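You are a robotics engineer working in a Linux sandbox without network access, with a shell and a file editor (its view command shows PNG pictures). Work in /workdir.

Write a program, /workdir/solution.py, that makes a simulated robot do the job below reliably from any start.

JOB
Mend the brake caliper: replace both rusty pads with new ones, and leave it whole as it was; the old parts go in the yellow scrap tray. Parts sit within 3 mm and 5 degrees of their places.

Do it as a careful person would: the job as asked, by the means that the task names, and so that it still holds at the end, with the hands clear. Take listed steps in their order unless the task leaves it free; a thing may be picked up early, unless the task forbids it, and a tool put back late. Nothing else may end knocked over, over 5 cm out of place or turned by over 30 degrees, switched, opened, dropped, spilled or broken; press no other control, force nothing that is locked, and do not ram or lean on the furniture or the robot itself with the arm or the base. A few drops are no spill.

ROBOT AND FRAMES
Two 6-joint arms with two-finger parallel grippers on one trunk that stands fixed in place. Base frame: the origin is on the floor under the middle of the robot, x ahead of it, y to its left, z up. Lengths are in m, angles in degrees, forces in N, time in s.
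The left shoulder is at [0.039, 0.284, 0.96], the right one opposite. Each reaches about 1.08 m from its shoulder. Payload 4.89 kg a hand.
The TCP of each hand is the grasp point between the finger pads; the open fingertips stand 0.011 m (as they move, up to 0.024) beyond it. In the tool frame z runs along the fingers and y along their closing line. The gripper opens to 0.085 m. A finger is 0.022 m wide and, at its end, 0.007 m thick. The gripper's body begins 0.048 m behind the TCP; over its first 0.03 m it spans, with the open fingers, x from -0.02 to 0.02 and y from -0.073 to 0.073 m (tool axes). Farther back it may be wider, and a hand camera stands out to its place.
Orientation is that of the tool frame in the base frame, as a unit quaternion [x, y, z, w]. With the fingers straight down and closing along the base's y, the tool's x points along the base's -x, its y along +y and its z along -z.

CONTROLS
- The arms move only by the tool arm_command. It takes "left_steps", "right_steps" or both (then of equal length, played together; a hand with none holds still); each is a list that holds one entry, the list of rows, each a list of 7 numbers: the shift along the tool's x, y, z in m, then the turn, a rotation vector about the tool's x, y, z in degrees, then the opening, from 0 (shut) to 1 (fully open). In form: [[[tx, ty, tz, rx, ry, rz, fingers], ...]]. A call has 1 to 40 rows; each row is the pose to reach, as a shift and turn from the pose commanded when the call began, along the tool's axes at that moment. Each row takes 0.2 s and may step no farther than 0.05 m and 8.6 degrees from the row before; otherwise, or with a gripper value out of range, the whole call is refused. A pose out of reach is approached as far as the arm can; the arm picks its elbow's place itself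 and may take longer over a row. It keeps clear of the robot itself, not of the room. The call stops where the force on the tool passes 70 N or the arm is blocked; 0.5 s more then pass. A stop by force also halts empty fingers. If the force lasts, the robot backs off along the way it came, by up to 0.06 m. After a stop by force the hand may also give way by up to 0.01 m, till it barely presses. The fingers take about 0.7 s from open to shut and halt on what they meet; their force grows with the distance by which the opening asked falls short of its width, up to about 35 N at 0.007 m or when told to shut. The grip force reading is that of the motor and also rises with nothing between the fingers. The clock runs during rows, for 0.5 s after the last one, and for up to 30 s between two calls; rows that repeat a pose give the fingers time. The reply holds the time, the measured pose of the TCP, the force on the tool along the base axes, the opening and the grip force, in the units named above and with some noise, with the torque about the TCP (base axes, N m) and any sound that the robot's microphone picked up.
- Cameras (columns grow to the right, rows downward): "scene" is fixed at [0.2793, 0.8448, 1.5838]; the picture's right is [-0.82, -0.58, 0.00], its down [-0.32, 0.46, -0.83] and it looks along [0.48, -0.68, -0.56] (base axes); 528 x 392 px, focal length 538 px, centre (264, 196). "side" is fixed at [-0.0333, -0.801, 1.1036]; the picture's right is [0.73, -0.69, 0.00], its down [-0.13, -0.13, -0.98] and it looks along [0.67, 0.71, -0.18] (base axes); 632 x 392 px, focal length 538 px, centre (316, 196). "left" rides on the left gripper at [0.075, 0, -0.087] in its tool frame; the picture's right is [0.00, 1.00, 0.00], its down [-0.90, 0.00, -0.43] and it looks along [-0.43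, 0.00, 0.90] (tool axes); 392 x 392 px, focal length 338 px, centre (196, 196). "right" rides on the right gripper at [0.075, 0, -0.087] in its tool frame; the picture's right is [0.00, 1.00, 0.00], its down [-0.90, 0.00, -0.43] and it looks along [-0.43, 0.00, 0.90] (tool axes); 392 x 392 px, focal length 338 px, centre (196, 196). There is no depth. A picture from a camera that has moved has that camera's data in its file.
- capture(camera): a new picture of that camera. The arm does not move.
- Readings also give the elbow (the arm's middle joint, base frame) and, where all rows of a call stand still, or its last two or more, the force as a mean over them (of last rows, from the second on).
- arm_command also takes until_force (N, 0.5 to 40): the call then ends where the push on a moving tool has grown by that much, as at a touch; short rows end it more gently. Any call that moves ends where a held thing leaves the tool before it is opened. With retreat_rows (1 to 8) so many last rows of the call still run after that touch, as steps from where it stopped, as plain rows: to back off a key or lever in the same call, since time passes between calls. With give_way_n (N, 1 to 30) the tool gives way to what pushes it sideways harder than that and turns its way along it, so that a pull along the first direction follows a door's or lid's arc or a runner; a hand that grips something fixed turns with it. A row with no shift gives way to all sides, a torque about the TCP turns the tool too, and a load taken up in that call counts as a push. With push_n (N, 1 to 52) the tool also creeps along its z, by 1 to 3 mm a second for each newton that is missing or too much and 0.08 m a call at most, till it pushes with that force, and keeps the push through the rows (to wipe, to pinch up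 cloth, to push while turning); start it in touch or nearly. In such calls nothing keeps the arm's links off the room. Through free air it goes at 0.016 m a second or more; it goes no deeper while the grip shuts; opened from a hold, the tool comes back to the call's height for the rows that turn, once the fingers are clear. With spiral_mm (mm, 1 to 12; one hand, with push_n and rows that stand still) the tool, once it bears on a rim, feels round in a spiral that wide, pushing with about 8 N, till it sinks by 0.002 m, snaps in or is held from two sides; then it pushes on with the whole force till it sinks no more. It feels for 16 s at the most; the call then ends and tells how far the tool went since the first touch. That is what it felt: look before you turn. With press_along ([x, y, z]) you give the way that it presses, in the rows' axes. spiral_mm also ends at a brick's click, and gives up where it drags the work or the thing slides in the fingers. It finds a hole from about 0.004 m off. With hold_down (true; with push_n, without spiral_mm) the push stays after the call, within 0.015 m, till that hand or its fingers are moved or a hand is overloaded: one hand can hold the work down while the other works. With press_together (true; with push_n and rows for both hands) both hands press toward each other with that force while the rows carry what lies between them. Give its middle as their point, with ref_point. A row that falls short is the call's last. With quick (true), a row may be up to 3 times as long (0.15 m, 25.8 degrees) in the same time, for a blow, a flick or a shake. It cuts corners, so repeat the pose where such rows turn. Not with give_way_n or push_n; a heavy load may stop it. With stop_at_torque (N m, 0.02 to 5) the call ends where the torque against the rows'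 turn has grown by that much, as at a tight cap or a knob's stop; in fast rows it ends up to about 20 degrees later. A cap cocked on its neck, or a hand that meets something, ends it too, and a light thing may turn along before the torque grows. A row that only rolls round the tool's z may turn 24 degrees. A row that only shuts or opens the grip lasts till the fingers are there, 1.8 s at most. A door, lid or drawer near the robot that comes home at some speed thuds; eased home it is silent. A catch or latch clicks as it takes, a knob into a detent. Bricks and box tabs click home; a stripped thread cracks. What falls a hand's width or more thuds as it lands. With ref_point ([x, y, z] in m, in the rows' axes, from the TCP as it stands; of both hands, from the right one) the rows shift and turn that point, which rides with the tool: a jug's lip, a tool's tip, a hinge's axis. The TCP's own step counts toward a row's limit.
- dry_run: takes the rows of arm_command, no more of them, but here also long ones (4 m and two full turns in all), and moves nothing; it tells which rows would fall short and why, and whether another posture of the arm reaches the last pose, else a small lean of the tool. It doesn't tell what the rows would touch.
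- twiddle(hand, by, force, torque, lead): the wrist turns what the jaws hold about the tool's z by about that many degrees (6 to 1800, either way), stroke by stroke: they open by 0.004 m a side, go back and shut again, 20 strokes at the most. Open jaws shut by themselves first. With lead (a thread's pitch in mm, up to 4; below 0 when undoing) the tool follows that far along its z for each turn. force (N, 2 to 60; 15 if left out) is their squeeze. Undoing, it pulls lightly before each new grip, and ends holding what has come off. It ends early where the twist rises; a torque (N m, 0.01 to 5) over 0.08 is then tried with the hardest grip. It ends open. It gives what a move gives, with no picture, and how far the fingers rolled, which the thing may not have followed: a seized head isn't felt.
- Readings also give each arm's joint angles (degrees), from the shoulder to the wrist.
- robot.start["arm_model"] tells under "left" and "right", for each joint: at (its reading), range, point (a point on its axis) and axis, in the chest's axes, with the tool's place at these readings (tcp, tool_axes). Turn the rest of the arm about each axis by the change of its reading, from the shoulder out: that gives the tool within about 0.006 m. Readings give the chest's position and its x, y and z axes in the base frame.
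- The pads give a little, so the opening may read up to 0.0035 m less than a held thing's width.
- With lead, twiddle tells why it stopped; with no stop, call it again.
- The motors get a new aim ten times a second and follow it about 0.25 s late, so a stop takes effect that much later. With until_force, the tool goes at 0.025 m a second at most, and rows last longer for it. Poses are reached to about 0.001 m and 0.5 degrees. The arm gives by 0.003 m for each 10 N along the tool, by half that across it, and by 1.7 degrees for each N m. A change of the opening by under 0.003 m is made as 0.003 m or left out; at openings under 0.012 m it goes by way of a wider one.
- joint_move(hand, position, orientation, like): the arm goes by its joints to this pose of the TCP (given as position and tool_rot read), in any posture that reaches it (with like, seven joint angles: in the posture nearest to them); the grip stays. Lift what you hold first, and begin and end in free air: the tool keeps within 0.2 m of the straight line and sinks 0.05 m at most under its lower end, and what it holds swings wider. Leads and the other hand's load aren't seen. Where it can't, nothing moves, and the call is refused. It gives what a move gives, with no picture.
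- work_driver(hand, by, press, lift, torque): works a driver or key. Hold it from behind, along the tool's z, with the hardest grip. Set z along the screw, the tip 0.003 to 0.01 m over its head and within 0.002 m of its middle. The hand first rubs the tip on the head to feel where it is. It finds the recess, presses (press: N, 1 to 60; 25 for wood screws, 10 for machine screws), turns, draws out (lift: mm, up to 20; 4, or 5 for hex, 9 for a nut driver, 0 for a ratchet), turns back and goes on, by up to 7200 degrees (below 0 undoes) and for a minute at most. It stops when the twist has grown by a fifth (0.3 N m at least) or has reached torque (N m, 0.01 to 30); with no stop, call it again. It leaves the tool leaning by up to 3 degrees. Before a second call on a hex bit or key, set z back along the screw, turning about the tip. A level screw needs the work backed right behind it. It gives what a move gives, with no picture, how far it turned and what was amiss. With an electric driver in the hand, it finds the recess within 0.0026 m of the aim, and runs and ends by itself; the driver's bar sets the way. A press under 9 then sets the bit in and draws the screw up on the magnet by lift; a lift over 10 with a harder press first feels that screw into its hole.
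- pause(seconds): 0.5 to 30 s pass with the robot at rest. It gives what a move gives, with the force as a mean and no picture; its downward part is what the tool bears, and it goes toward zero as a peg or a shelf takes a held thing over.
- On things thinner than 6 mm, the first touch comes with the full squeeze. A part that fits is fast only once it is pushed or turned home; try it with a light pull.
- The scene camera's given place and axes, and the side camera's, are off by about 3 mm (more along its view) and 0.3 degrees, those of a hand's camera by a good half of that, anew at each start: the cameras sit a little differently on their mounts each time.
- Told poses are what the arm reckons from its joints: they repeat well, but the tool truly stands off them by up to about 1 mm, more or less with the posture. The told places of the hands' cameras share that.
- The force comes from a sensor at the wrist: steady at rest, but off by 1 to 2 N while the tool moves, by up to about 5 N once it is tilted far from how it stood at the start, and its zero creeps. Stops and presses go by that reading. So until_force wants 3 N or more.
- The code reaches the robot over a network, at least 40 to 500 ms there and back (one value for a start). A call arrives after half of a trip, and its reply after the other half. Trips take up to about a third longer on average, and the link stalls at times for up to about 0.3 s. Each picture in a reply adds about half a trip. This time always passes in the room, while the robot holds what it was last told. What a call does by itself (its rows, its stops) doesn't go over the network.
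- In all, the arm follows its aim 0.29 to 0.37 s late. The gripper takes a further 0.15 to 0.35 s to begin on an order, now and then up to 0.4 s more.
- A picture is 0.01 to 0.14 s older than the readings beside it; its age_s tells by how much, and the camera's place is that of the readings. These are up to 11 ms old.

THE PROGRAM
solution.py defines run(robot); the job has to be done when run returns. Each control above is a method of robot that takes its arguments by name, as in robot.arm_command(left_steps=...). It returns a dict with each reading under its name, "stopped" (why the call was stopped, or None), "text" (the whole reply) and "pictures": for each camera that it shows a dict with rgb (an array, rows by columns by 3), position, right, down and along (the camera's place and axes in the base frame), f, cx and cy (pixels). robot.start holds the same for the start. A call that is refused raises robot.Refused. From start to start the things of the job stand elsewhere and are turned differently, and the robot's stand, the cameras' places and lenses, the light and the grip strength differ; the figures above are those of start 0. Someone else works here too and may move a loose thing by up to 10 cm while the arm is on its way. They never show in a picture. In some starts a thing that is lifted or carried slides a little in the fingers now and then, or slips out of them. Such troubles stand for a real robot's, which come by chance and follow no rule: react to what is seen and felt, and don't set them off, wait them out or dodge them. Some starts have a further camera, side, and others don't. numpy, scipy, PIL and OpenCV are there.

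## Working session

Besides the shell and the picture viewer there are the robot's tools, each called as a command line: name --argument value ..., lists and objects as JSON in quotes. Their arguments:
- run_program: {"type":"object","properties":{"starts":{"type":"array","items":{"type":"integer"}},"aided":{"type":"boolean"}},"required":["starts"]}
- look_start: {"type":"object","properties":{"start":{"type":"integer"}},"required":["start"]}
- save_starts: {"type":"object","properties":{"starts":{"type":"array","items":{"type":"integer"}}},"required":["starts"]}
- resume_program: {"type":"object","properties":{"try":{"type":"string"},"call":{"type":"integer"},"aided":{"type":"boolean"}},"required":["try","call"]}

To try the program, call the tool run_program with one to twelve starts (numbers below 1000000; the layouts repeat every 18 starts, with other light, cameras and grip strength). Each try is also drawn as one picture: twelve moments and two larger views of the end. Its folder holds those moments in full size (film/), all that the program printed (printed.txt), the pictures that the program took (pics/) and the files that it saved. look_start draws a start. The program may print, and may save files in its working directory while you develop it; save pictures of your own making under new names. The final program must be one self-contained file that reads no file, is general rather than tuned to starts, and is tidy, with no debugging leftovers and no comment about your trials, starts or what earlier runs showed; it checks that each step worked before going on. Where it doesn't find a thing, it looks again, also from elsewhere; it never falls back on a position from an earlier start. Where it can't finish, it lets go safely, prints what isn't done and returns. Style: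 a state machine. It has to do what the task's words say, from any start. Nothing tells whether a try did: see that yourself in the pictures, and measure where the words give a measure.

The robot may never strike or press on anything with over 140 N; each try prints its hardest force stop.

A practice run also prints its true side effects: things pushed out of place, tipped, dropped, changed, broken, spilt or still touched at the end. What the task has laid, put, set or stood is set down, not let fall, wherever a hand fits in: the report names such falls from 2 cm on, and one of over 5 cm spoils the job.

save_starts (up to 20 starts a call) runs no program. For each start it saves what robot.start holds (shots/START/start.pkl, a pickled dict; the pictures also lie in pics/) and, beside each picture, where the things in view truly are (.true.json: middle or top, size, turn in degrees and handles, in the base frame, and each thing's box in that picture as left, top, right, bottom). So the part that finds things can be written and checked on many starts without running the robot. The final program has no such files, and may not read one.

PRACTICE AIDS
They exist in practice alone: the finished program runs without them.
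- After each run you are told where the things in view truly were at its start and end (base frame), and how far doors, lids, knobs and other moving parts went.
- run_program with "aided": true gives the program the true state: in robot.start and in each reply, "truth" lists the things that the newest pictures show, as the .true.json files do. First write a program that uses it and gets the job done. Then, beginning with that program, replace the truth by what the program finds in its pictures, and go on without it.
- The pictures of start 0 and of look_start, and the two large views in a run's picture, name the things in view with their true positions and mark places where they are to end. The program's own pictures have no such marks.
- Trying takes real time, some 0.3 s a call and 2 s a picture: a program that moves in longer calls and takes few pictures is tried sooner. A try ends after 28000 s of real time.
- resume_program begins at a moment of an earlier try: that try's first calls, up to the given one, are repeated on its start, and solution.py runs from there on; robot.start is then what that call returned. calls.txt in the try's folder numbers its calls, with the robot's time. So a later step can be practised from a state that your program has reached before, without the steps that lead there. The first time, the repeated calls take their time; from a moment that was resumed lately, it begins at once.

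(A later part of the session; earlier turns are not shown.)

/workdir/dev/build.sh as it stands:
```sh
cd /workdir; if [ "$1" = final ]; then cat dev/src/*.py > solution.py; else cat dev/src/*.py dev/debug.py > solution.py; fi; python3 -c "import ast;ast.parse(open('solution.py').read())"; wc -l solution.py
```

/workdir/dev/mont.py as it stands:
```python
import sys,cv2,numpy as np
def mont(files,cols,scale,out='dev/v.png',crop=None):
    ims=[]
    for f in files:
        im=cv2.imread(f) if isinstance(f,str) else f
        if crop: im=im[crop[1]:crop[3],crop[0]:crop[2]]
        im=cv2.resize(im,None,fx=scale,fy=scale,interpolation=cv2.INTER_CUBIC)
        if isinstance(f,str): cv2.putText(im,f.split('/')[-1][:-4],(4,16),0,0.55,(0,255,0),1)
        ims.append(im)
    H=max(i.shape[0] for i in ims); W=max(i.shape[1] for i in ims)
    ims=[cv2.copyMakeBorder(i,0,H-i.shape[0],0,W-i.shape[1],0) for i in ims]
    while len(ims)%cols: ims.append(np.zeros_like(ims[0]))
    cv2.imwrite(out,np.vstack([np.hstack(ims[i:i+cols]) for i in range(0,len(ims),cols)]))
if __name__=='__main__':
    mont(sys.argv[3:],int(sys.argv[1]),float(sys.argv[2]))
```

```bash
cd /workdir; cat dev/src/70_eyes*
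```

```text
# ---------------------------------------------------------------- measuring and finding things

STANDING = (4, 4, 2, 0.4, 0.4, 3)


class Eyes:
    """Keeps the world up to date from pictures."""

    def __init__(self, world, hands):
        self.world, self.hands = world, hands
        self.first_views = []

    def look(self, hand):
        view = hand.look()
        view.robot += [Body(fingers(other.gap), other.pose) for other in self.hands if other is not hand]
        for load in self.world.riders(hand):
            self.measure_in_hand(load, hand, view)
            view.robot.append(load.at(load.pose))
        return view

    def best_fit(self, solids, poses, views, others, freedom, reaches, anchor=np.eye(4)):
        """(quality, pose) of the best fit from several first guesses."""
        results = [(0.0, None)]
        for pose in poses:
            body, support = fit(Body(solids, pose), views, others, freedom, pose @ anchor, reaches)
            shown, pixels = presence(body, views, others)
            outlined = support if any(solid.exact for solid in solids) else 0.8
            results.append((shown * outlined * min(1, pixels / 60), body.pose))
            if results[-1][0] > 0.7:
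                break
        return max(results, key=lambda result: result[0])

    def measure(self, thing, view):
        """Measure a thing anew from close by. False if it isn't about where it was."""
        world, others = self.world, self.world.resting(thing)
        freedom, guesses = (STANDING if thing in world.fixtures else thing.play(world)), [thing.pose]
        threaded = isinstance(thing, Pin) and thing.host is world.caliper
        if isinstance(thing, Pin) and thing.host not in (world.caliper, world.rest):
            seeds = scattered(thing.pose[None], 3000, freedom, thing.middle, np.random.default_rng(0))
            scores, poses = climb(Evidence([view], [world.table, *others]).pin_score, seeds, np.divide(freedom, 3), thing.middle, 6)
            quality, pose = 2 * scores[0], poses[0]
        else:
            if threaded:
                guesses = [world.seat_of(thing) @ shift(-out) for out in (world.standing_out(thing), *range(0, 78, 6))]
            elif isinstance(thing, Pin):
                guesses += [seat @ pose for seat in world.free(world.rest, REST_SEATS, thing) for pose in PIN_RESTING]
            quality, pose = max((self.best_fit(thing.solids, guesses, [view], others, freedom, reaches)
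                                 for reaches in ((6, 3, 2), (14, 7, 3, 2))), key=lambda result: result[0])
        if quality > 0.3:
            thing.put(pose, thing.host)
            if threaded and world.standing_out(thing) > PIN_LOOSE:
                thing.put(pose @ PIN_SAG, thing.host)
        return quality > 0.3

    def measure_in_hand(self, part, hand, view):
        """A held part can only slide and swing between the fingers."""
        if isinstance(part, Pin):
            quality, pose = self.best_fit(PIN[:1], [part.pose], [view], self.world.resting(), (0, 0, 1.5, 0, 0, 0), (12, 5, 2))
            if quality < 0.3:
                quality, pose = self.slid_pin(part, view)
        else:
            pivot = shift(z=75)
            guesses = [part.pose @ shift(z=-down) @ pivot @ turn(Y, swing) @ inverse(pivot)
                       for swing in (0, -12, 12, -25, 25, -45, 45) for down in (0, 7)]
            quality, pose = self.best_fit(part.solids, guesses, [view], self.world.resting(), (4, 0.7, 5, 1, 8, 1),
                                          (16, 8, 4, 2), pivot)
        if quality > 0.3:
            part.put(pose, hand)
        return quality > 0.3

    def slid_pin(self, pin, view):
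        """(quality, pose) of a held pin that may have slid along itself."""
        guesses = [pin.pose @ shift(along) for along in (0, 6, 12, -6)]
        return self.best_fit(PIN[:1], guesses, [view], self.world.resting(), (4, 0, 0.05, 0, 0, 0), (12, 5, 2))

    def locate(self, thing, views):
        """Search the table for a standing thing, together with the parts that sit in it."""
        solids, others = self.world.assembly(thing), self.world.resting(thing, *self.world.riders(thing))
        yaws = heading(thing.pose[:, 0]) + np.arange(-60, 61, 6) if thing.known else np.arange(0, 360, 8)
        guesses = Evidence(views, others).candidates(Body(solids, self.world.table.pose), yaws, 4)
        freedom, reaches = (10, 10, 1, 0, 0, 10), (6, 4, 2)
        quality, pose = self.best_fit(solids, guesses, views, others, freedom, reaches)
        if thing.known:
            there, same = self.best_fit(solids, [thing.pose], views, others, freedom, reaches)
            if there > max(0.25, quality - 0.08):
                quality, pose = there, same
        if quality > 0.25:
            thing.put(pose)
        return quality > 0.25

    def stray_pin(self, pin, views):
        """(quality, pose) of a pin that lies anywhere: from its brass head, or in the tray, where that doesn't stand out."""
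        world, evidence = self.world, Evidence(views, [self.world.table, *self.world.resting(pin)])
        heights = world.table.place[2] + np.arange(0.0075, 0.125, 0.005)
        heads = evidence.peaks("brass", heights, 0.016, 12) + evidence.peaks("new brass", heights, 0.016, 24)
        turns = np.array([turn(Z, yaw) @ turn(Y, dip) for yaw in range(0, 360, 3) for dip in (3, -6, 12, -16, 24, -30, 45)])
        floor = apply(world.tray.pose, np.array(list(itertools.product(range(-48, 49, 6), range(-108, 109, 6), [11.5]))) * MM)
        seeds = [np.array([frame(p) for p in places])[:, None] @ spins for places, spins in ((heads, turns), (floor, turns[::7]))]
        results = [climb(evidence.pin_score, poses.reshape(-1, 4, 4), (3, 2.5, 2.5, 0, 3, 3), np.eye(4), 40) for poses in seeds]
        scores, poses = max(results, key=lambda result: result[0][0])
        return 2 * scores[0], levelled(poses[0])

    def stray_pad(self, pad, views):
        """(quality, pose) of a pad that lies anywhere, at any angle."""
        world, others, colour = self.world, self.world.resting(pad), pad.solids[0].colour
        evidence, random = Evidence(views, others), np.random.default_rng(0)
        places = evidence.peaks(colour, world.table.place[2] + np.arange(0.005, 0.125, 0.01), 0.06, 6)
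        anyhow = scattered(np.array([frame(p) for p in places]), 6000, (15, 15, 15, 180, 180, 180), np.eye(4), random) @ inverse(pad.middle)
        flat = [pose for stance in pad.stances for pose in evidence.candidates(
            Body(pad.solids, raised(world.table.pose, 2) @ stance), np.arange(0, 360, 12), 4)]
        guesses = []
        for seeds in (np.array(flat), anyhow):
            for pose in climb(lambda poses: evidence.pad_score(poses, pad), seeds, (5, 5, 5, 9, 9, 9), pad.middle)[1]:
                if len(guesses) < (4 if len(seeds) == len(flat) else 10) and all(sum(apart(pose, other)) > 20 for other in guesses):
                    guesses.append(pose)
        fits = [self.best_fit(pad.solids, [pose], views, others, (6, 6, 6, 8, 8, 8), (5, 3, 2, 2), pad.middle) for pose in guesses]
        return max(fits, key=lambda result: result[0] and result[0] * evidence.pad_score(result[1][None], pad)[0])

    def seek(self, part, views, needed):
        """Search for a part in the seats that it fits, and then everywhere else, where it takes a `needed` quality."""
        world, others = self.world, self.world.resting(part)
        if isinstance(part, Pin):
            places = [(world.rest, [seat @ pose for seat in world.free(world.rest, REST_SEATS) for pose in PIN_RESTING],
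                       (4, 1, 0.5, 0, 0, 1)),
                      (world.caliper, [seat @ shift(-out) for seat in world.free(world.caliper, PIN_SEATS)
                                       for out in range(0, 90, 8)], (4, 0.5, 0.5, 0, 0, 0))]
        else:
            places = [(host, world.free(host, seats), (2, 1, 1, 0.5, 3, 1))
                      for host, seats in ((world.rack, RACK_SEATS), (world.caliper, PAD_SEATS))]
        quality, pose, host = max(((*self.best_fit(part.solids, poses, views, others, freedom, (5, 3, 2)), host)
                                   for host, poses, freedom in places), key=lambda result: result[0])
        if quality < 0.5:
            stray, where = (self.stray_pin if isinstance(part, Pin) else self.stray_pad)(part, views)
            if stray > max(0.3, quality + 0.1) and (quality < 0.3 or apart(pose, where)[0] > 6):
                if stray > needed:
                    world.come_to_rest(part, where)
                return stray > needed
        if quality > 0.3:
            part.put(pose, host)
        return quality > 0.3

    def take_stock(self, views, needed):
        """Find every thing in some views of the table. Returns one that the job needs and that isn't found, if any."""
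        world = self.world
        for view, earlier in itertools.product(views, self.first_views):
            if sum(apart(view.pose, earlier.pose)) < 5:
                view.compare(earlier, world.table.place[2])
        self.first_views = self.first_views or list(views)
        for thing in world.fixtures:
            if not self.locate(thing, views) and thing in (world.caliper, world.tray, world.rack):
                return thing
        for part in self.world.resting(*world.fixtures):
            shown, pixels = presence(part, views, self.world.resting(part))
            if pixels > 80 and shown < 0.15:
                part.lose()
        return next((part for part in world.parts if not part.known and not self.seek(part, views, needed)), None)
```

```bash
cd /workdir; cat dev/src/80_job*
```

```text
# ---------------------------------------------------------------- the job

# Where a hand looks from: ahead of its shoulder, inwards and up (m), turned inwards and tilted ahead (degrees).
VANTAGES = [((0.46, 0.08, 0.14, -32, 15), (0.52, 0.22, 0.13, 0, 15), (0.52, 0.22, 0.13, 50, 28)),
            ((0.68, 0.12, 0.12, 25, 12), (0.62, 0.36, 0.12, 10, 22), (0.38, 0.16, 0.14, 10, 0)),
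            ((0.66, 0.06, 0.12, -25, 20), (0.66, 0.26, 0.16, 60, 8))]
MOST_SETBACKS, MOST_BUMPS, MOST_STEPS = 14, 3, 90


class Setback(Exception):
    """A step didn't work out. The job looks again and goes on from what it then sees."""


class Job:
    """A state machine: each state is a method that returns the next one."""

    def __init__(self, robot):
        readings = dict(robot.start)
        self.robot, self.world = robot, World()
        self.hands = [Hand(robot, readings, name) for name in HANDS]
        self.planner, self.eyes = Planner(self.world, self.hands), Eyes(self.world, self.hands)
        self.troubles = (Setback, robot.Refused)
        self.holder = None
        self.setbacks = self.bumps = 0

    def run(self):
        state = self.rise
        for _ in range(MOST_STEPS):
            try:
                state = state()
            except self.troubles as trouble:
                print(f"{state.__name__}: {trouble}")
                self.setbacks += 1
                state = self.survey
            if not state or self.setbacks > MOST_SETBACKS or self.bumps > MOST_BUMPS:
                break
        if state:
            self.give_up()

    def next_state(self, all_done=None):
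        """The step that is due, judged by where the parts are."""
        world, held = self.world, self.held()
        pins_in = any(pin.host is world.caliper for pin in world.pins)
        old_pads_gone = all(pad.host is world.tray for pad in world.old_pads)
        pads_done = old_pads_gone and all(map(world.seated, world.new_pads))
        if held in world.old_pads:
            return self.scrap_pad
        if held in world.new_pads:
            return self.fit_pad if old_pads_gone and not pins_in else self.set_aside
        if held:
            return self.thread_pin if pads_done else self.set_aside
        if pads_done:
            if all(map(world.seated, world.pins)):
                return all_done or self.survey
            standing_out = any(pin.host is world.caliper and not world.seated(pin) for pin in world.pins)
            return self.press_pin if standing_out else self.thread_pin
        if any(pin.host in (None, world.tray) for pin in world.pins):
            return self.gather_pin
        if pins_in and any(pad.host is world.caliper for pad in world.old_pads) or pins_in and old_pads_gone:
            return self.draw_pin
        return self.fit_pad if old_pads_gone else self.scrap_pad

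    # ---- the states

    def rise(self):
        """Lift both hands clear of whatever stands on the table."""
        for hand in self.hands:
            self.move(hand, moved(hand.pose, Z * max(0, hand.home[2, 3] - hand.pose[2, 3])), settle=1)
        return self.survey

    def survey(self):
        """Look over the table and find every thing anew, from more places if one is missing."""
        views = []
        self.let_go_of_caliper()
        for vantages in VANTAGES:
            for hand in self.hands:
                views += self.look_around(hand, vantages)
            missing = self.eyes.take_stock(views, 0.3 if vantages is VANTAGES[-1] else 0.55)
            if not missing:
                return self.next_state(self.finish)
        raise Setback(f"the {missing.name} isn't to be seen")

    def draw_pin(self):
        """Pull a pin out, slowly while it is tight, and with a new grip if it has slid in the fingers."""
        world, planner = self.world, self.planner
        pin = next(pin for pin in world.pins if pin.host is world.caliper)
        hand, grip, way, _ = self.choose(pin, FIRM_GRIPS[Pin], planner.drawing(pin), planner.berths(pin))
        self.take(hand, pin, grip, way)
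        _, nearly_loose, _, out = way.poses
        began = world.standing_out(pin)
        if began < PIN_TIGHT - 5:
            self.eyes.look(hand)
            stuck = self.move(hand, nearly_loose @ grip, step=2, until_force=40)
            quality, pose = self.eyes.slid_pin(pin, hand.look())
            slid = quality < 0.3 or apart(pose, pin.pose)[0] > 3
            pin.put(pose if quality >= 0.3 else pin.pose, hand)
            if stuck or slid:
                self.release(hand, pin, levelled(pin.pose), world.caliper)
                if world.standing_out(pin) < began + 3:
                    raise Setback("the pin is stuck")
                return self.draw_pin
        if self.move(hand, out @ grip, step=4, settle=0, until_force=40):
            self.release(hand, pin, levelled(pin.pose), world.caliper)
            raise Setback("the pin doesn't come out")
        self.let_go_of_caliper()
        return self.set_aside

    def gather_pin(self):
        """Pick up a pin that has fallen into the tray or onto something."""
        self.pick(next(pin for pin in self.world.pins if pin.host in (None, self.world.tray)), [])
        return self.set_aside

    def set_aside(self):
        world, part = self.world, self.held()
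        hand = part.host
        way = self.bring(part, self.planner.berths)
        if not way:
            self.put_down(hand)
            raise Setback(f"the {part.name} has no good place as it is held")
        self.move(hand, raised(way.poses[0], -4) @ inverse(part.offset), step=4, until_force=3 if isinstance(part, Pin) else 6)
        self.release(hand, part, way.poses[0] if way.host else world.flat(part, part.pose), way.host or world.table)
        self.sight(hand, part)
        return self.next_state()

    def scrap_pad(self):
        world, places = self.world, self.planner.scrap_places
        pad = self.held() or min((pad for pad in world.old_pads[::-1] if pad.host is not world.tray),
                                 key=lambda pad: pad.host is world.caliper)
        way = (self.held() or self.pick(pad, places(pad), any_grip=True)) and self.bring(pad, places)
        if not way:
            return self.set_aside
        hand, (low, steep, _) = pad.host, way.poses
        self.move(hand, steep @ inverse(pad.offset), step=5, settle=0, until_force=5)
        self.move(hand, low @ inverse(pad.offset), step=4, until_force=25)
        self.release(hand, pad, world.laid(pad, steep), world.tray)
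        self.sight(hand, pad)
        return self.next_state()

    def fit_pad(self):
        world, seats = self.world, self.planner.pad_seats
        pad = self.held() or min((pad for pad in world.new_pads if not world.seated(pad)), key=lambda pad: pad.host is world.rack)
        way = (self.held() or self.pick(pad, seats(pad))) and self.bring(pad, seats)
        if not way:
            return self.set_aside
        hand, seat = pad.host, way.poses[0]
        for across in (0, -2, 2):
            self.move(hand, seat @ shift(across, 0, 68) @ inverse(pad.offset), step=8)
            self.move(hand, seat @ shift(across, 0, -5) @ inverse(pad.offset), step=4, until_force=7)
            if pad.place[2] - seat[2, 3] < 4 * MM:
                self.release(hand, pad, seat, world.caliper)
                self.sight(hand, pad)
                return self.next_state()
            self.move(hand, moved(hand.pose, Z * (seat[2, 3] + 0.075 - pad.place[2])), step=8)
            self.eyes.look(hand)
        raise Setback("the pad catches on its way in")

    def thread_pin(self):
        """Guide a pin through the lugs and the pads' ears, as far as the fingers can push it."""
        world, seats = self.world, self.planner.pin_seats
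        pin = self.held() or min((pin for pin in world.pins if not world.seated(pin)), key=lambda pin: pin.host is not None)
        way = (self.held() or self.pick(pin, seats(pin))) and self.bring(pin, seats)
        if not way:
            return self.set_aside
        hand = pin.host
        self.hold_caliper(hand, way.poses @ inverse(pin.offset))
        nearly_home, _, before, above, _ = way.poses
        self.move(hand, *np.array([above, above, before]) @ inverse(pin.offset), step=12, until_force=10)
        for dip in (0, 2.5, -2.5, 5, -5, 7.5):
            grip = turn(Y, dip) @ inverse(pin.offset)
            self.move(hand, before @ grip, step=8)
            self.move(hand, before @ shift(56) @ grip, step=4, settle=0, until_force=7)
            # A pin that is in the holes resists being pushed home or, failing that, being pushed aside.
            if world.standing_out(pin) < 60 and (self.move(hand, nearly_home @ grip, step=4, settle=0, until_force=30)
                                                 or self.move(hand, nearly_home @ shift(y=5) @ grip, step=1.5, until_force=5)):
                self.release(hand, pin, world.seat_of(pin) @ shift(-world.standing_out(pin)), world.caliper)
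                return self.press_pin
            self.move(hand, before @ grip, step=8, settle=0)
        raise Setback("the pin doesn't find its hole")

    def press_pin(self):
        """Press a pin home with the shut fingertips."""
        world, planner = self.world, self.planner
        pin = next(pin for pin in world.pins if pin.host is world.caliper and not world.seated(pin))
        ways = planner.drawing(pin)
        hand, grip, way, _ = self.choose(pin, FIRM_GRIPS[Pin], ways, ways, self.holder and [planner.other(self.holder)])
        self.approach(hand, pin, grip, way)
        seat, push = way.poses[0], fingertip_push(grip)
        start = frame(pin.place, seat[:3, :3]) @ shift(-10) @ push
        self.move(hand, raised(start, 35), step=12, opening=0)
        if self.move(hand, start, step=5, settle=1, until_force=8):
            self.move(hand, raised(start, 35), step=12)
            raise Setback("the fingertips missed the pin")
        if self.move(hand, seat @ shift(7 + min(self.setbacks, 3)) @ push, step=3, until_force=40):
            self.move(hand, seat @ shift(10) @ push, step=3)
        behind = moved(hand.pose, -12 * MM * seat[:3, 0])
        self.move(hand, behind, backed(behind @ inverse(push) @ grip, 36), step=12)
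        self.sight(hand, pin)
        self.let_go_of_caliper()
        if not world.seated(pin):
            raise Setback("the pin doesn't go home")
        return self.next_state()

    def finish(self):
        for hand in self.hands:
            self.park(hand)
        print("Both pads are changed.")

    def give_up(self):
        world = self.world
        with contextlib.suppress(*self.troubles):
            self.let_go_of_caliper()
            if self.held():
                self.set_aside()
        for hand, step in itertools.product(self.hands, (self.put_down, self.park)):
            with contextlib.suppress(*self.troubles):
                step(hand)
        print(f"Not done: {sum(pad.host is not world.tray for pad in world.old_pads)} rusty pad(s) not in the tray,",
              f"{sum(not world.seated(pad) for pad in world.new_pads)} new pad(s) not fitted,",
              f"{sum(not (world.caliper.known and world.seated(pin)) for pin in world.pins)} pin(s) not home.")

    # ---- steps that the states share

    def held(self):
        return next((part for part in self.world.parts if part.host in self.hands), None)

    def choose(self, part, grips, sources, targets, hands=None):
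        for needed in (0.8, -1.0, -2.5):
            choice = self.planner.transfer(part, grips, sources, targets, hands, needed)
            if choice:
                return choice
        raise Setback(f"no hand can take the {part.name} to its place")

    def move(self, hand, *waypoints, **options):
        """Move a hand and notice if its load slips out. Tells why the robot stopped, if it did."""
        stopped, load = hand.move(*waypoints, **options), self.world.load(hand)
        if load and hand.gap < 3:
            load.lose()
            raise Setback(f"the {load.name} slipped out of the fingers")
        return stopped

    def travel(self, hand, goal, opening=None):
        """Go through free air. On the last stretch, down among the things, feel for obstacles."""
        load, gap = self.world.load(hand), hand.gap if opening is None else opening
        path = self.planner.path(hand, goal, gap)
        if not path:
            raise Setback("no clear path")
        step = 25 if load else 45
        poses = route([hand.pose, *np.repeat(path, 2, axis=0)], step, 7)
        free = max((k + 1 for k, pose in enumerate(poses) if self.planner.height(pose, gap, load) > 0.12), default=0)
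        stopped = free and self.move(hand, *poses[:free], step=step, settle=1, opening=opening)
        if not stopped and poses[free:]:
            stopped = self.move(hand, *poses[free:], step=10, settle=1, opening=opening, until_force=10)
        if stopped:
            self.bumps += 1
            self.move(hand, raised(hand.pose, 30))
            raise Setback("the arm met something on its way")

    def park(self, hand):
        if apart(hand.pose, hand.home)[0] > 30 and hand is not self.holder and not self.world.load(hand):
            self.travel(hand, hand.home)

    def look_around(self, hand, vantages):
        """Pictures of the table. A hand with a load stays over it."""
        planner, other, views = self.planner, self.planner.other(hand), []
        if self.world.load(hand):
            self.travel(hand, planner.within_reach(hand, raised(hand.pose, max(0, 1000 - hand.pose[2, 3] / MM))))
            return [self.eyes.look(hand)]
        self.park(other)
        for ahead, inwards, up, swing, tilt in vantages:
            goal = upright(hand.base + (ahead, -inwards * hand.side, up), -swing * hand.side) @ turn(Y, -tilt) @ FINGERS_DOWN
            if planner.room(hand, goal, WIDEST, rival=planner.arm_balls(other, other.pose, other.gap)) > 15:
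                self.travel(hand, goal)
                if hand.opening < WIDEST - 1:
                    self.move(hand, opening=WIDEST, settle=1)
                views.append(self.eyes.look(hand))
        return views

    def sight(self, hand, part):
        """Measure a resting part, and the caliper if it sits in that, from close by."""
        view = self.eyes.look(hand)
        if part.host is self.world.caliper and not self.eyes.measure(part.host, view):
            raise Setback("the caliper isn't where it was")
        if not self.eyes.measure(part, view):
            part.lose()
            raise Setback(f"the {part.name} isn't where it should be")

    def approach(self, hand, part, grip, way):
        """Go to a part, measure it and return the tool's pose to grip it. For a pin in the caliper, the other hand holds that."""
        aim = turn(X, rotation_vector(inverse(part.pose) @ way.poses[0])[0]) @ grip
        self.park(self.planner.other(hand))
        self.travel(hand, backed(part.pose @ aim), part.opening)
        if isinstance(part, Pin) and part.host is self.world.caliper and not self.holder:
            self.watch_caliper(hand)
            self.hold_caliper(hand, way.poses @ grip)
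        self.sight(hand, part)
        return part.pose @ aim

    def take(self, hand, part, grip, way):
        tool = self.approach(hand, part, grip, way)
        if self.move(hand, tool @ shift(z=-14), tool, step=5, settle=1, until_force=8):
            self.move(hand, hand.pose @ shift(z=-0.5), settle=0)
        reached = apart(hand.pose, tool)[0] < 3.5
        if reached:
            self.move(hand, opening=0)
        if not reached or abs(hand.gap - part.width) > 4:
            self.move(hand, opening=part.opening, settle=1)
            self.move(hand, backed(hand.pose))
            part.lose()
            raise Setback(f"the fingers missed the {part.name}")
        part.host, part.offset = hand, inverse(grip)

    def pick(self, part, targets, any_grip=False):
        """Take a resting part and lift it clear. True if the grip suits one of the targets, False if only a berth."""
        planner, host = self.planner, part.host
        firm, sources = FIRM_GRIPS[type(part)], planner.ways_up(part, part.pose)
        every = firm + ROUGH_GRIPS[type(part)]
        direct = planner.transfer(part, firm, sources, targets) or any_grip and planner.transfer(part, every, sources, targets)
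        hand, grip, way, _ = direct or self.choose(part, every, sources, planner.berths(part))
        self.take(hand, part, grip, way)
        start = hand.pose
        if self.move(hand, *[moved(start, by) for by in (way.poses[1:] - way.poses[0])[:, :3, 3]], step=5, settle=0, until_force=15):
            self.move(hand, start, step=5, until_force=10)
            self.release(hand, part, part.pose, host)
            raise Setback(f"the {part.name} doesn't come up")
        return bool(direct)

    def bring(self, part, targets):
        """Carry a part till it hovers, measured in the fingers, at a place that is measured too. None if the grip suits none."""
        hand = part.host
        self.park(self.planner.other(hand))
        for tried in range(4):
            ways = targets(part)
            for way in ways:
                distance, angle = apart(way.poses[-1], part.pose)
                way.cost += tried and min(3, distance / 30 + angle / 10)
            _, way = self.planner.best_way(hand, part, inverse(part.offset), ways, needed=-1.5)
            if not way:
                return None
            distance, angle = apart(way.poses[-1], part.pose)
            if tried and distance < 8 and angle < 5:
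                return way
            self.travel(hand, way.poses[-1] @ inverse(part.offset))
            view = self.eyes.look(hand)
            if way.host and not self.eyes.measure(way.host, view):
                raise Setback(f"the {way.host.name} isn't where it was")
        raise Setback(f"the {part.name} doesn't come to rest before its place")

    def release(self, hand, part, pose, host):
        part.put(pose, host)
        self.move(hand, opening=part.opening, settle=1)
        self.move(hand, hand.pose @ shift(z=-14), backed(hand.pose, 36), step=12)

    def put_down(self, hand):
        """Lower a hand's load onto whatever is under it, and let go."""
        load = self.world.load(hand)
        if load:
            self.move(hand, raised(hand.pose, -self.planner.height(hand.pose, hand.gap, load) / MM - 3), step=8, until_force=5)
            self.release(hand, load, load.pose, None)
            load.lose()

    def hold_caliper(self, worker, tools):
        """Press the caliper down with the other hand, clear of a worker that has it in view and will go through `tools`."""
        hand, caliper = self.planner.other(worker), self.world.caliper
        tool = self.planner.hold(hand, worker, [*tools, worker.pose], Pin.opening)
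        if tool is None:
            raise Setback("the other hand can't reach the caliper")
        tool = inverse(caliper.pose) @ tool
        self.travel(hand, raised(caliper.pose @ tool, 35), 0)
        self.watch_caliper(worker)
        self.holder = hand
        self.move(hand, raised(caliper.pose @ tool, 18), step=12, settle=0)
        if not self.move(hand, raised(caliper.pose @ tool, -10), step=4, until_force=5) or apart(hand.pose, caliper.pose @ tool)[0] > 7:
            raise Setback("the holding hand missed the caliper")
        self.move(hand, settle=10, push_n=40, hold_down=True, press_along=[float(v) for v in -hand.pose[2, :3]])
        self.watch_caliper(worker)

    def watch_caliper(self, hand):
        if not self.eyes.measure(self.world.caliper, self.eyes.look(hand)):
            raise Setback("the caliper isn't where it was")

    def let_go_of_caliper(self):
        hand, self.holder = self.holder, None
        if hand:
            self.move(hand, raised(hand.pose, 45), step=12)
            self.park(hand)


def run(robot):
    Job(robot).run()
```

```bash
cd /workdir; cat dev/debug.py; cat dev/common.py; cat dev/lg.sh; cat dev/ed.py; ls
```

```text
# ======== development only
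import pickle, time as _time, traceback, builtins as _b, zlib
np.set_printoptions(precision=1, suppress=True, linewidth=220)
DROPS = 0.55
_S = dict(truth=None, job=None, n=0, snaps=[], log=[], q=0, pose=None, left={}, seen={})
_LOG = open("log.txt", "w")
def _p(*a): _b.print(*a, file=_LOG, flush=True)
def _snap():
    j = _S["job"]
    return dict(n=_S["n"], things=[(t.name, "table" if t.host is j.world.table else getattr(t.host, "name", None), t.offset) for t in j.world.fixtures + j.world.parts], hands=[(h.name, h.base, h.home, h.pose, h.gap) for h in j.hands])
def print(*a):
    _b.print(f"#{_S['n']}", *a); _p("!!", f"#{_S['n']}", *a)
    if _S["job"]: _S["snaps"].append(_snap())
_NAMES = {"caliper": "red caliper", "tray": "yellow scrap tray", "pin": "pad pin", "rusty pad": "rusty pad", "new pad": "new blue pad", "leaflet": "brake pad leaflet"}
def _err(th):
    T = [t for t in _S["truth"] or [] if t["name"] == _NAMES.get(th.name) and "centre" in t]
    if not T or not th.known: return ""
    pose = th.pose
    c = apply(pose, np.array({"caliper": (0, 0, 44.5), "tray": (0, 0, 14), "pin": (46, 0, 0), "rusty pad": (1.5, 0, 41), "new pad": (5, 0, 41), "leaflet": (0, 0, 133)}[th.name]) * MM)
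    t = min(T, key=lambda t: np.linalg.norm(t["centre"] - c))
    return f"err {pose[:3, :3].T @ (c - t['centre']) / MM} yaw {heading(pose[:, 0]):.1f}/{(t['yaw'] + 270) % 360 - 180:.0f} tilt {angle_between(pose[:3, 2], Z):.1f}/{t.get('tilt')}"
class _Spy:
    def __init__(s, r): s.r, s.start, s.Refused = r, r.start, r.Refused
    def __getattr__(s, k):
        def f(**kw):
            o = getattr(s.r, k)(**kw); _S["n"] += 1
            if o.get("truth"):
                _S["truth"] = o["truth"]; _S["seen"][_S["n"]] = o["truth"]
            if k == "arm_command":
                h = "left" if "left_steps" in kw else "right"; opt = {a: b for a, b in kw.items() if "steps" not in a and a != "press_along"}
                if opt or o["stopped"] or "short" in o["text"]:
                    _p(f"  #{_S['n']} {o['time_s']:.0f}s {h[0]} {opt} F{np.array(o[h + '_wrist_force'])} gap {o[h + '_finger_gap'] * 1e3:.1f} {str(o['stopped'] or '')[:70]}" + (o["text"][:300] if "short" in o["text"] else ""))
            return o
        return f
def _wrap(cls, name, after, before=None):
    old = getattr(cls, name)
    def new(self, *a, **k):
        if before: before(self, *a, **k)
        r = old(self, *a, **k); after(self, r, *a, **k); return r
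    new.__name__ = name; setattr(cls, name, new)
def _bf(self, r, *a, **k): _S["q"] = max(_S["q"], r[0])
_wrap(Eyes, "best_fit", _bf); _wrap(Eyes, "stray_pin", _bf)
_cl = climb
def climb(*a):
    r = _cl(*a); _S["climb"] = r[0][0]; return r
def _pack(v):
    if not hasattr(v, "packed"): v.packed = (v.rgb.clip(0, 255).astype(np.uint8), v.pose, [([(s.colour, s.points, s.exact) for s in b.solids], b.pose) for b in v.robot])
    return v.packed
def _before(self, th, *a): _S.update(q=0, climb=0, before=_snap(), t0=_time.process_time())
def _keep(tag, th, views):
    w = _S["job"].world
    _S["log"].append(dict(n=_S["n"], tag=tag, k=(w.fixtures + w.parts).index(th), q=_S["q"], pose=th.pose if th.known else None, before=_S["before"], views=[_pack(v) for v in views]))
def _m(verb):
    def f(self, r, th, views, *a):
        host = "table" if th.host is self.world.table else getattr(th.host, "name", None)
        _p(f" #{_S['n']} {verb} {th.name} q{_S['q']:.2f}" + (f" c{_S['climb']:.2f}" if _S["climb"] else "") + f" {'' if r else 'FAILED '}{_err(th)}" + (f" in {host} {th.offset[:3, 3] / MM} {rotation_vector(th.offset)}" if th.known and th not in self.world.fixtures else "") + (f" {_time.process_time() - _S['t0']:.0f}s" if verb == "seek" else ""))
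        _keep(verb + " " + th.name, th, views if isinstance(views, list) else [views])
    return f
for _n, _v in (("measure", "see"), ("locate", "find"), ("seek", "seek")): _wrap(Eyes, _n, _m(_v), _before)
def _mh(self, r, th, hand, view):
    g = inverse(th.offset) @ shift(z=24.2)
    _p(f" #{_S['n']} hand {th.name} q{_S['q']:.2f} {'' if r else 'FAILED '}tip {g[:3, 3] / MM} t{np.degrees(np.arccos(-g[2, 2])):.1f} {_err(th)}"); _keep("hand " + th.name, th, [view])
_wrap(Eyes, "measure_in_hand", _mh, _before)
_wrap(Eyes, "slid_pin", lambda self, r, pin, view: _p(f" #{_S['n']} slid q{r[0]:.2f} {r[0] and (inverse(pin.pose) @ r[1])[:3, 3] / MM} {_err(pin)}"))
_rand = np.random.default_rng(0)
def _tk(self, r, hand, part, grip, way):
    g = grip @ shift(z=24.2); _p(f" took {part.name} {hand.name} tip {g[:3, 3] / MM} t{np.degrees(np.arccos(-g[2, 2])):.0f} cam {grip[:3, 0]} gap {hand.gap:.1f}")
    count = _S.setdefault("dropped", {}).get(part, 0)
    _S["left"][part] = _rand.uniform(20, 520) + (100 if isinstance(part, Pin) and way.host else 0) if _rand.random() < DROPS * (0.3 if isinstance(part, Pin) else 1) and not count else np.inf
_wrap(Job, "take", _tk)
_wrap(Job, "next_state", lambda self, r, *a: _p(f"== #{_S['n']} {r.__name__} cpu {_time.process_time():.0f}"))
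_wrap(Job, "release", lambda *a: 0, lambda self, hand, part, pose, host: _p(f"   release at {(inverse(pose) @ part.pose)[:3, 3] / MM}"))
def _init(self, r, robot):
    global _rand
    _S.update(job=self); _rand = np.random.default_rng(zlib.crc32(robot.start["pictures"]["scene"]["rgb"].tobytes()))
_wrap(Job, "__init__", _init)
_mv = Job.move
def _move(self, hand, *waypoints, **options):
    load = self.world.load(hand)
    if load and waypoints and _S["left"].get(load, np.inf) < np.inf:
        poses, last = route([hand.pose, *waypoints], 10, 5), hand.pose
        for k, pose in enumerate(poses):
            _S["left"][load] -= apart(last, pose)[0]; last = pose
            if _S["left"][load] < 0:
                _S["left"][load] = np.inf; _S["dropped"][load] = 1
                if hand.move(*poses[:k + 1], **options): break
                _b.print(f"#{_S['n']} (let fall)"); _p(f" #{_S['n']} DROP at {load.place / MM}")
                hand.move(opening=load.width + 12, settle=3); hand.move(opening=0)
                if hand.gap < 3: return _mv(self, hand)
                return _mv(self, hand, *poses[k:], **options)
    return _mv(self, hand, *waypoints, **options)
Job.move = _move
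_run = run
def run(robot):
    t0 = _time.process_time()
    try: _run(_Spy(robot))
    except Exception: print(traceback.format_exc()[-900:])
    _p("cpu", round(_time.process_time() - t0)); pickle.dump(dict(log=_S["log"], snaps=_S["snaps"], truth=_S["seen"]), open("log.pkl", "wb"))
import glob,json,pickle,sys,time
sys.path.insert(0,'/workdir/dev')
from mont import mont
def loadsrc(*names):
    for f in sorted(glob.glob('/workdir/dev/src/*.py')):
        if not names or any(n in f for n in names): exec(compile(open(f).read(),f,'exec'),globals())
def loadpic(f):
    import cv2,numpy as np
    d=json.load(open(f[:-4]+'.json')); d={k:np.array(v) if isinstance(v,list) else v for k,v in d.items()}
    d['rgb']=cv2.imread(f)[:,:,::-1].copy(); return d
def draw(view,bodies,others=(),s=2,gamma=0.75,reach=3):
    im=cv2.resize((255*(view.rgb[:,:,::-1]/255)**gamma).astype(np.uint8),None,fx=s,fy=s,interpolation=cv2.INTER_CUBIC)
    for b in bodies:
        P,N,I,O=outline(view,b,[o for o in list(bodies)+list(others) if o is not b])
        if not len(P): continue
        uv=view.project(apply(b.pose,P)); off,good=find_edges(view,uv,N,I,O,reach)
        for p,o,g in zip(uv,off,good):
            c=(0,255,0) if g and abs(o)<1.2 else (255,255,0) if g else (255,0,255)
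            cv2.circle(im,(int(p[0]*s*16-8),int(p[1]*s*16-8)),14,c,-1,cv2.LINE_AA,4)
    return im
def wire(view,bodies,s=2,gamma=0.75,im=None,col=(0,255,0)):
    if im is None: im=cv2.resize((255*(view.rgb[:,:,::-1]/255)**gamma).astype(np.uint8),None,fx=s,fy=s,interpolation=cv2.INTER_CUBIC)
    for b in bodies:
        for so in b.solids:
            P=apply(b.pose,so.points)
            if apply(inverse(view.pose),P)[:,2].min()<0.01: continue
            h=cv2.convexHull((view.project(P)*s*16-8).astype(np.int32))
            cv2.polylines(im,[h],True,col,1,cv2.LINE_AA,4)
    return im
def truths(i,name):
    T={}
    for f in glob.glob(f'/workdir/shots/{i}/pics/*.true.json'):
        for t in json.load(open(f))['things']:
            if t['name']==name and 'centre' in t: T[tuple(t['centre'])]=t
    return [T[k] for k in sorted(T)]
def fitdims(build,P,sig,reaches=(8,6,4,3,3,2,2),show=None,s=1.5,cols=3):
    """build(dict)->list of (view,[bodies fitted],[others])"""
    keys=list(P); x=np.array([P[k] for k in keys],float); x0=x.copy(); sg=np.array([sig(k) for k in keys])
    for reach in reaches:
        T=[]
        for v,Bs,Os in build(dict(zip(keys,x))):
            for b in Bs:
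                Pn,N,I,O=outline(v,b,[o for o in Bs+Os if o is not b])
                if not len(Pn): T.append(None); continue
                uv=v.project(apply(b.pose,Pn)); off,good=find_edges(v,uv,N,I,O,reach)
                Pn,N,uv,off=Pn[good],N[good],uv[good],off[good]
                own=np.argmin([np.abs((Pn@q.planes[:,:3].T+q.planes[:,3]).max(1))+(0 if q.exact else 1) for q in b.solids],0)
                T.append((N,(uv*N).sum(1)+off,own))
        def res(x):
            out=[]; it=iter(T)
            for v,Bs,Os in build(dict(zip(keys,x))):
                for b in Bs:
                    t=next(it)
                    if t is None: continue
                    N,at,own=t; r=np.zeros(len(N))
                    for j in np.unique(own):
                        m=own==j; q=v.project(apply(b.pose,b.solids[j].points)); r[m]=(N[m]@q.T).max(1)-at[m]
                    out.append(r)
            return np.concatenate(out)
        r=res(x); J=np.column_stack([(res(x+e*0.05)-res(x-e*0.05))/0.1 for e in np.eye(len(x))]); d=np.zeros(len(x))
        for _ in range(5):
            w=1/(1+((r+J@d)/max(0.5,reach/4))**2)**2
            d=-np.linalg.solve((J.T*w)@J+np.diag(1/sg**2),(J.T*w)@r+(x-x0)/sg**2)
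        x+=d
    print(len(r),'median',np.median(np.abs(r))); R=dict(zip(keys,x)); print({k:round(float(v),2) for k,v in R.items()})
    L=build(R); mont([draw(v,Bs,Os,s=s) for v,Bs,Os in ([L[i] for i in show] if show else L)],cols,1)
    return R
def six(p,n): return np.array([p[n+c] for c in 'xyzabc'])
def sixp(n): return {n+c:0. for c in 'xyzabc'}
def cam0():
    return frame([0.075,0,-0.087],Rotation.from_matrix(np.column_stack([[0,1,0],[-0.9012,0,-0.4334],[-0.4334,0,0.9012]])).as_matrix())
def view0(f,gap=85):
    pc=loadpic(f); m=shift(-1.06,1.41,-2.96) if 'left' in f else shift(-0.77,-0.21,-0.91); tip=11 if gap>60 else 24
    F=[b for s in(-1,1) for b in (box('finger',(-12,12),(s*(gap/2-0.5),s*(gap/2+9)),(tip-40,tip+1),exact=False),box('finger',(-20,20),(s*(gap/2),s*70),(-60,tip-30),exact=False))]
    return View(pc,camera_pose(pc)@m,[Body(F,camera_pose(pc)@inverse(cam0()))])

def surveyviews(d):
    V=[]
    for h in HANDS:
        fs=sorted(glob.glob(f'{d}/pics/*_{h}.png')); p0=loadpic(fs[0]); C=cam0()
        b,sup=fit(Body(fingers(85.2,True),np.eye(4)),[View(p0,C)],[],(2,2,2,.2,.2,.2),anchor=C,reaches=(12,6,3,2)); mount=inverse(b.pose)@C
        P=[loadpic(f) for f in fs[1:3]]; g=white_balance([p['rgb'] for p in P])
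        for p in P:
            tool=camera_pose(p)@inverse(C); V.append(View(p,tool@mount,[Body(fingers(85.2),tool)],g)); V[-1].gains=g
    return V
def merged(bodies):
    return [Solid(s.colour,apply(b.pose,s.points)/MM,s.exact) for b in bodies for s in b.solids]
class FakeHand:
    def __init__(s,n,base,home,pose,gap): s.name,s.base,s.home,s.pose,s.gap=n,base,home,pose,gap; s.side=np.sign(base[1])
_C={}
def runlog(d):
    if d not in _C: _C[d]=pickle.load(open(f'/workdir/runs/{d}/log.pkl','rb'))
    return _C[d]
def unsnap(sn):
    global Hand
    Hand=FakeHand
    w=World(); H=[FakeHand(*h) for h in sn['hands']]; by={x.name:x for x in w.fixtures+H}; by['table']=w.table
    for t,(n,host,off) in zip(w.fixtures+w.parts,sn['things']): t.host,t.offset=by.get(host),off
    return w,H
def loadsnap(d,k=0):
    w,H=unsnap(runlog(d)['snaps'][k]); return w,H,Planner(w,H)
def unview(v):
    rgb,p,rob=v; return View(dict(rgb=rgb,f=338.,cx=196,cy=196),p,[Body([Solid(c,P/MM,e) for c,P,e in so],bp) for so,bp in rob])
def replay(e):
    w,H=unsnap(e['before']); V=[unview(v) for v in e['views']]
    if e['tag'].startswith('hand'): V[0].robot=V[0].robot[:2]
    return Eyes(w,H),(w.fixtures+w.parts)[e['k']],V
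def entry(d,n,tag): return [e for e in runlog(d)['log'] if e['n']==n and tag in e['tag']][-1]
def strays(runs,name='pin',tname='pad pin',mid=(46,0,0)):
    out=[]
    for r in runs:
        L=runlog(r)
        for e in L['log']:
            if e['tag']!='seek '+name: continue
            w,H=unsnap(e['before']); others=[apply(p.pose,np.array(mid)*MM) for p in w.parts if p.name==name and p.known]
            T=[t for n in range(e['n']-10,e['n']+1) for t in L['truth'].get(n,[]) if t['name']==tname and 'centre' in t and all(np.linalg.norm(t['centre']-o)>0.012 for o in others)]
            out.append((r,e,T[-1] if T else None))
    return out
# usage: lg.sh run from to
awk -v a=$2 -v b=$3 '{ if (match($0,/#[0-9]+/)) n=substr($0,RSTART+1,RLENGTH-1)+0; if (n>=a && n<=b) print }' /workdir/runs/$1/log.txt | sed -E "s/stopped in row ([0-9]+) \([a-z]+ hand\): the force on the tool changed.*/STOP\1/; s/'until_force': /uf/; s/  +/ /g; s/\[ /[/g" | cut -c1-${4:-150}
import glob
def rep(old,new,count=1):
    hits=[f for f in glob.glob('/workdir/dev/src/*.py')+['/workdir/dev/debug.py'] if old in open(f).read()]
    assert len(hits)==1,(hits,old[:80])
    s=open(hits[0]).read(); assert count is None or s.count(old)==count,(s.count(old),old[:80])
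    open(hits[0],'w').write(s.replace(old,new))
dev
pics
runs
shots
solution.py
start0
```

```bash
cd /workdir; cp -r dev/src dev/src_v5; sed -i 's/^DROPS = .*/DROPS = 0.0/' dev/debug.py; bash dev/build.sh; grep -n "^DROPS" solution.py
```

```text
1849 solution.py
1755:DROPS = 0.0
```

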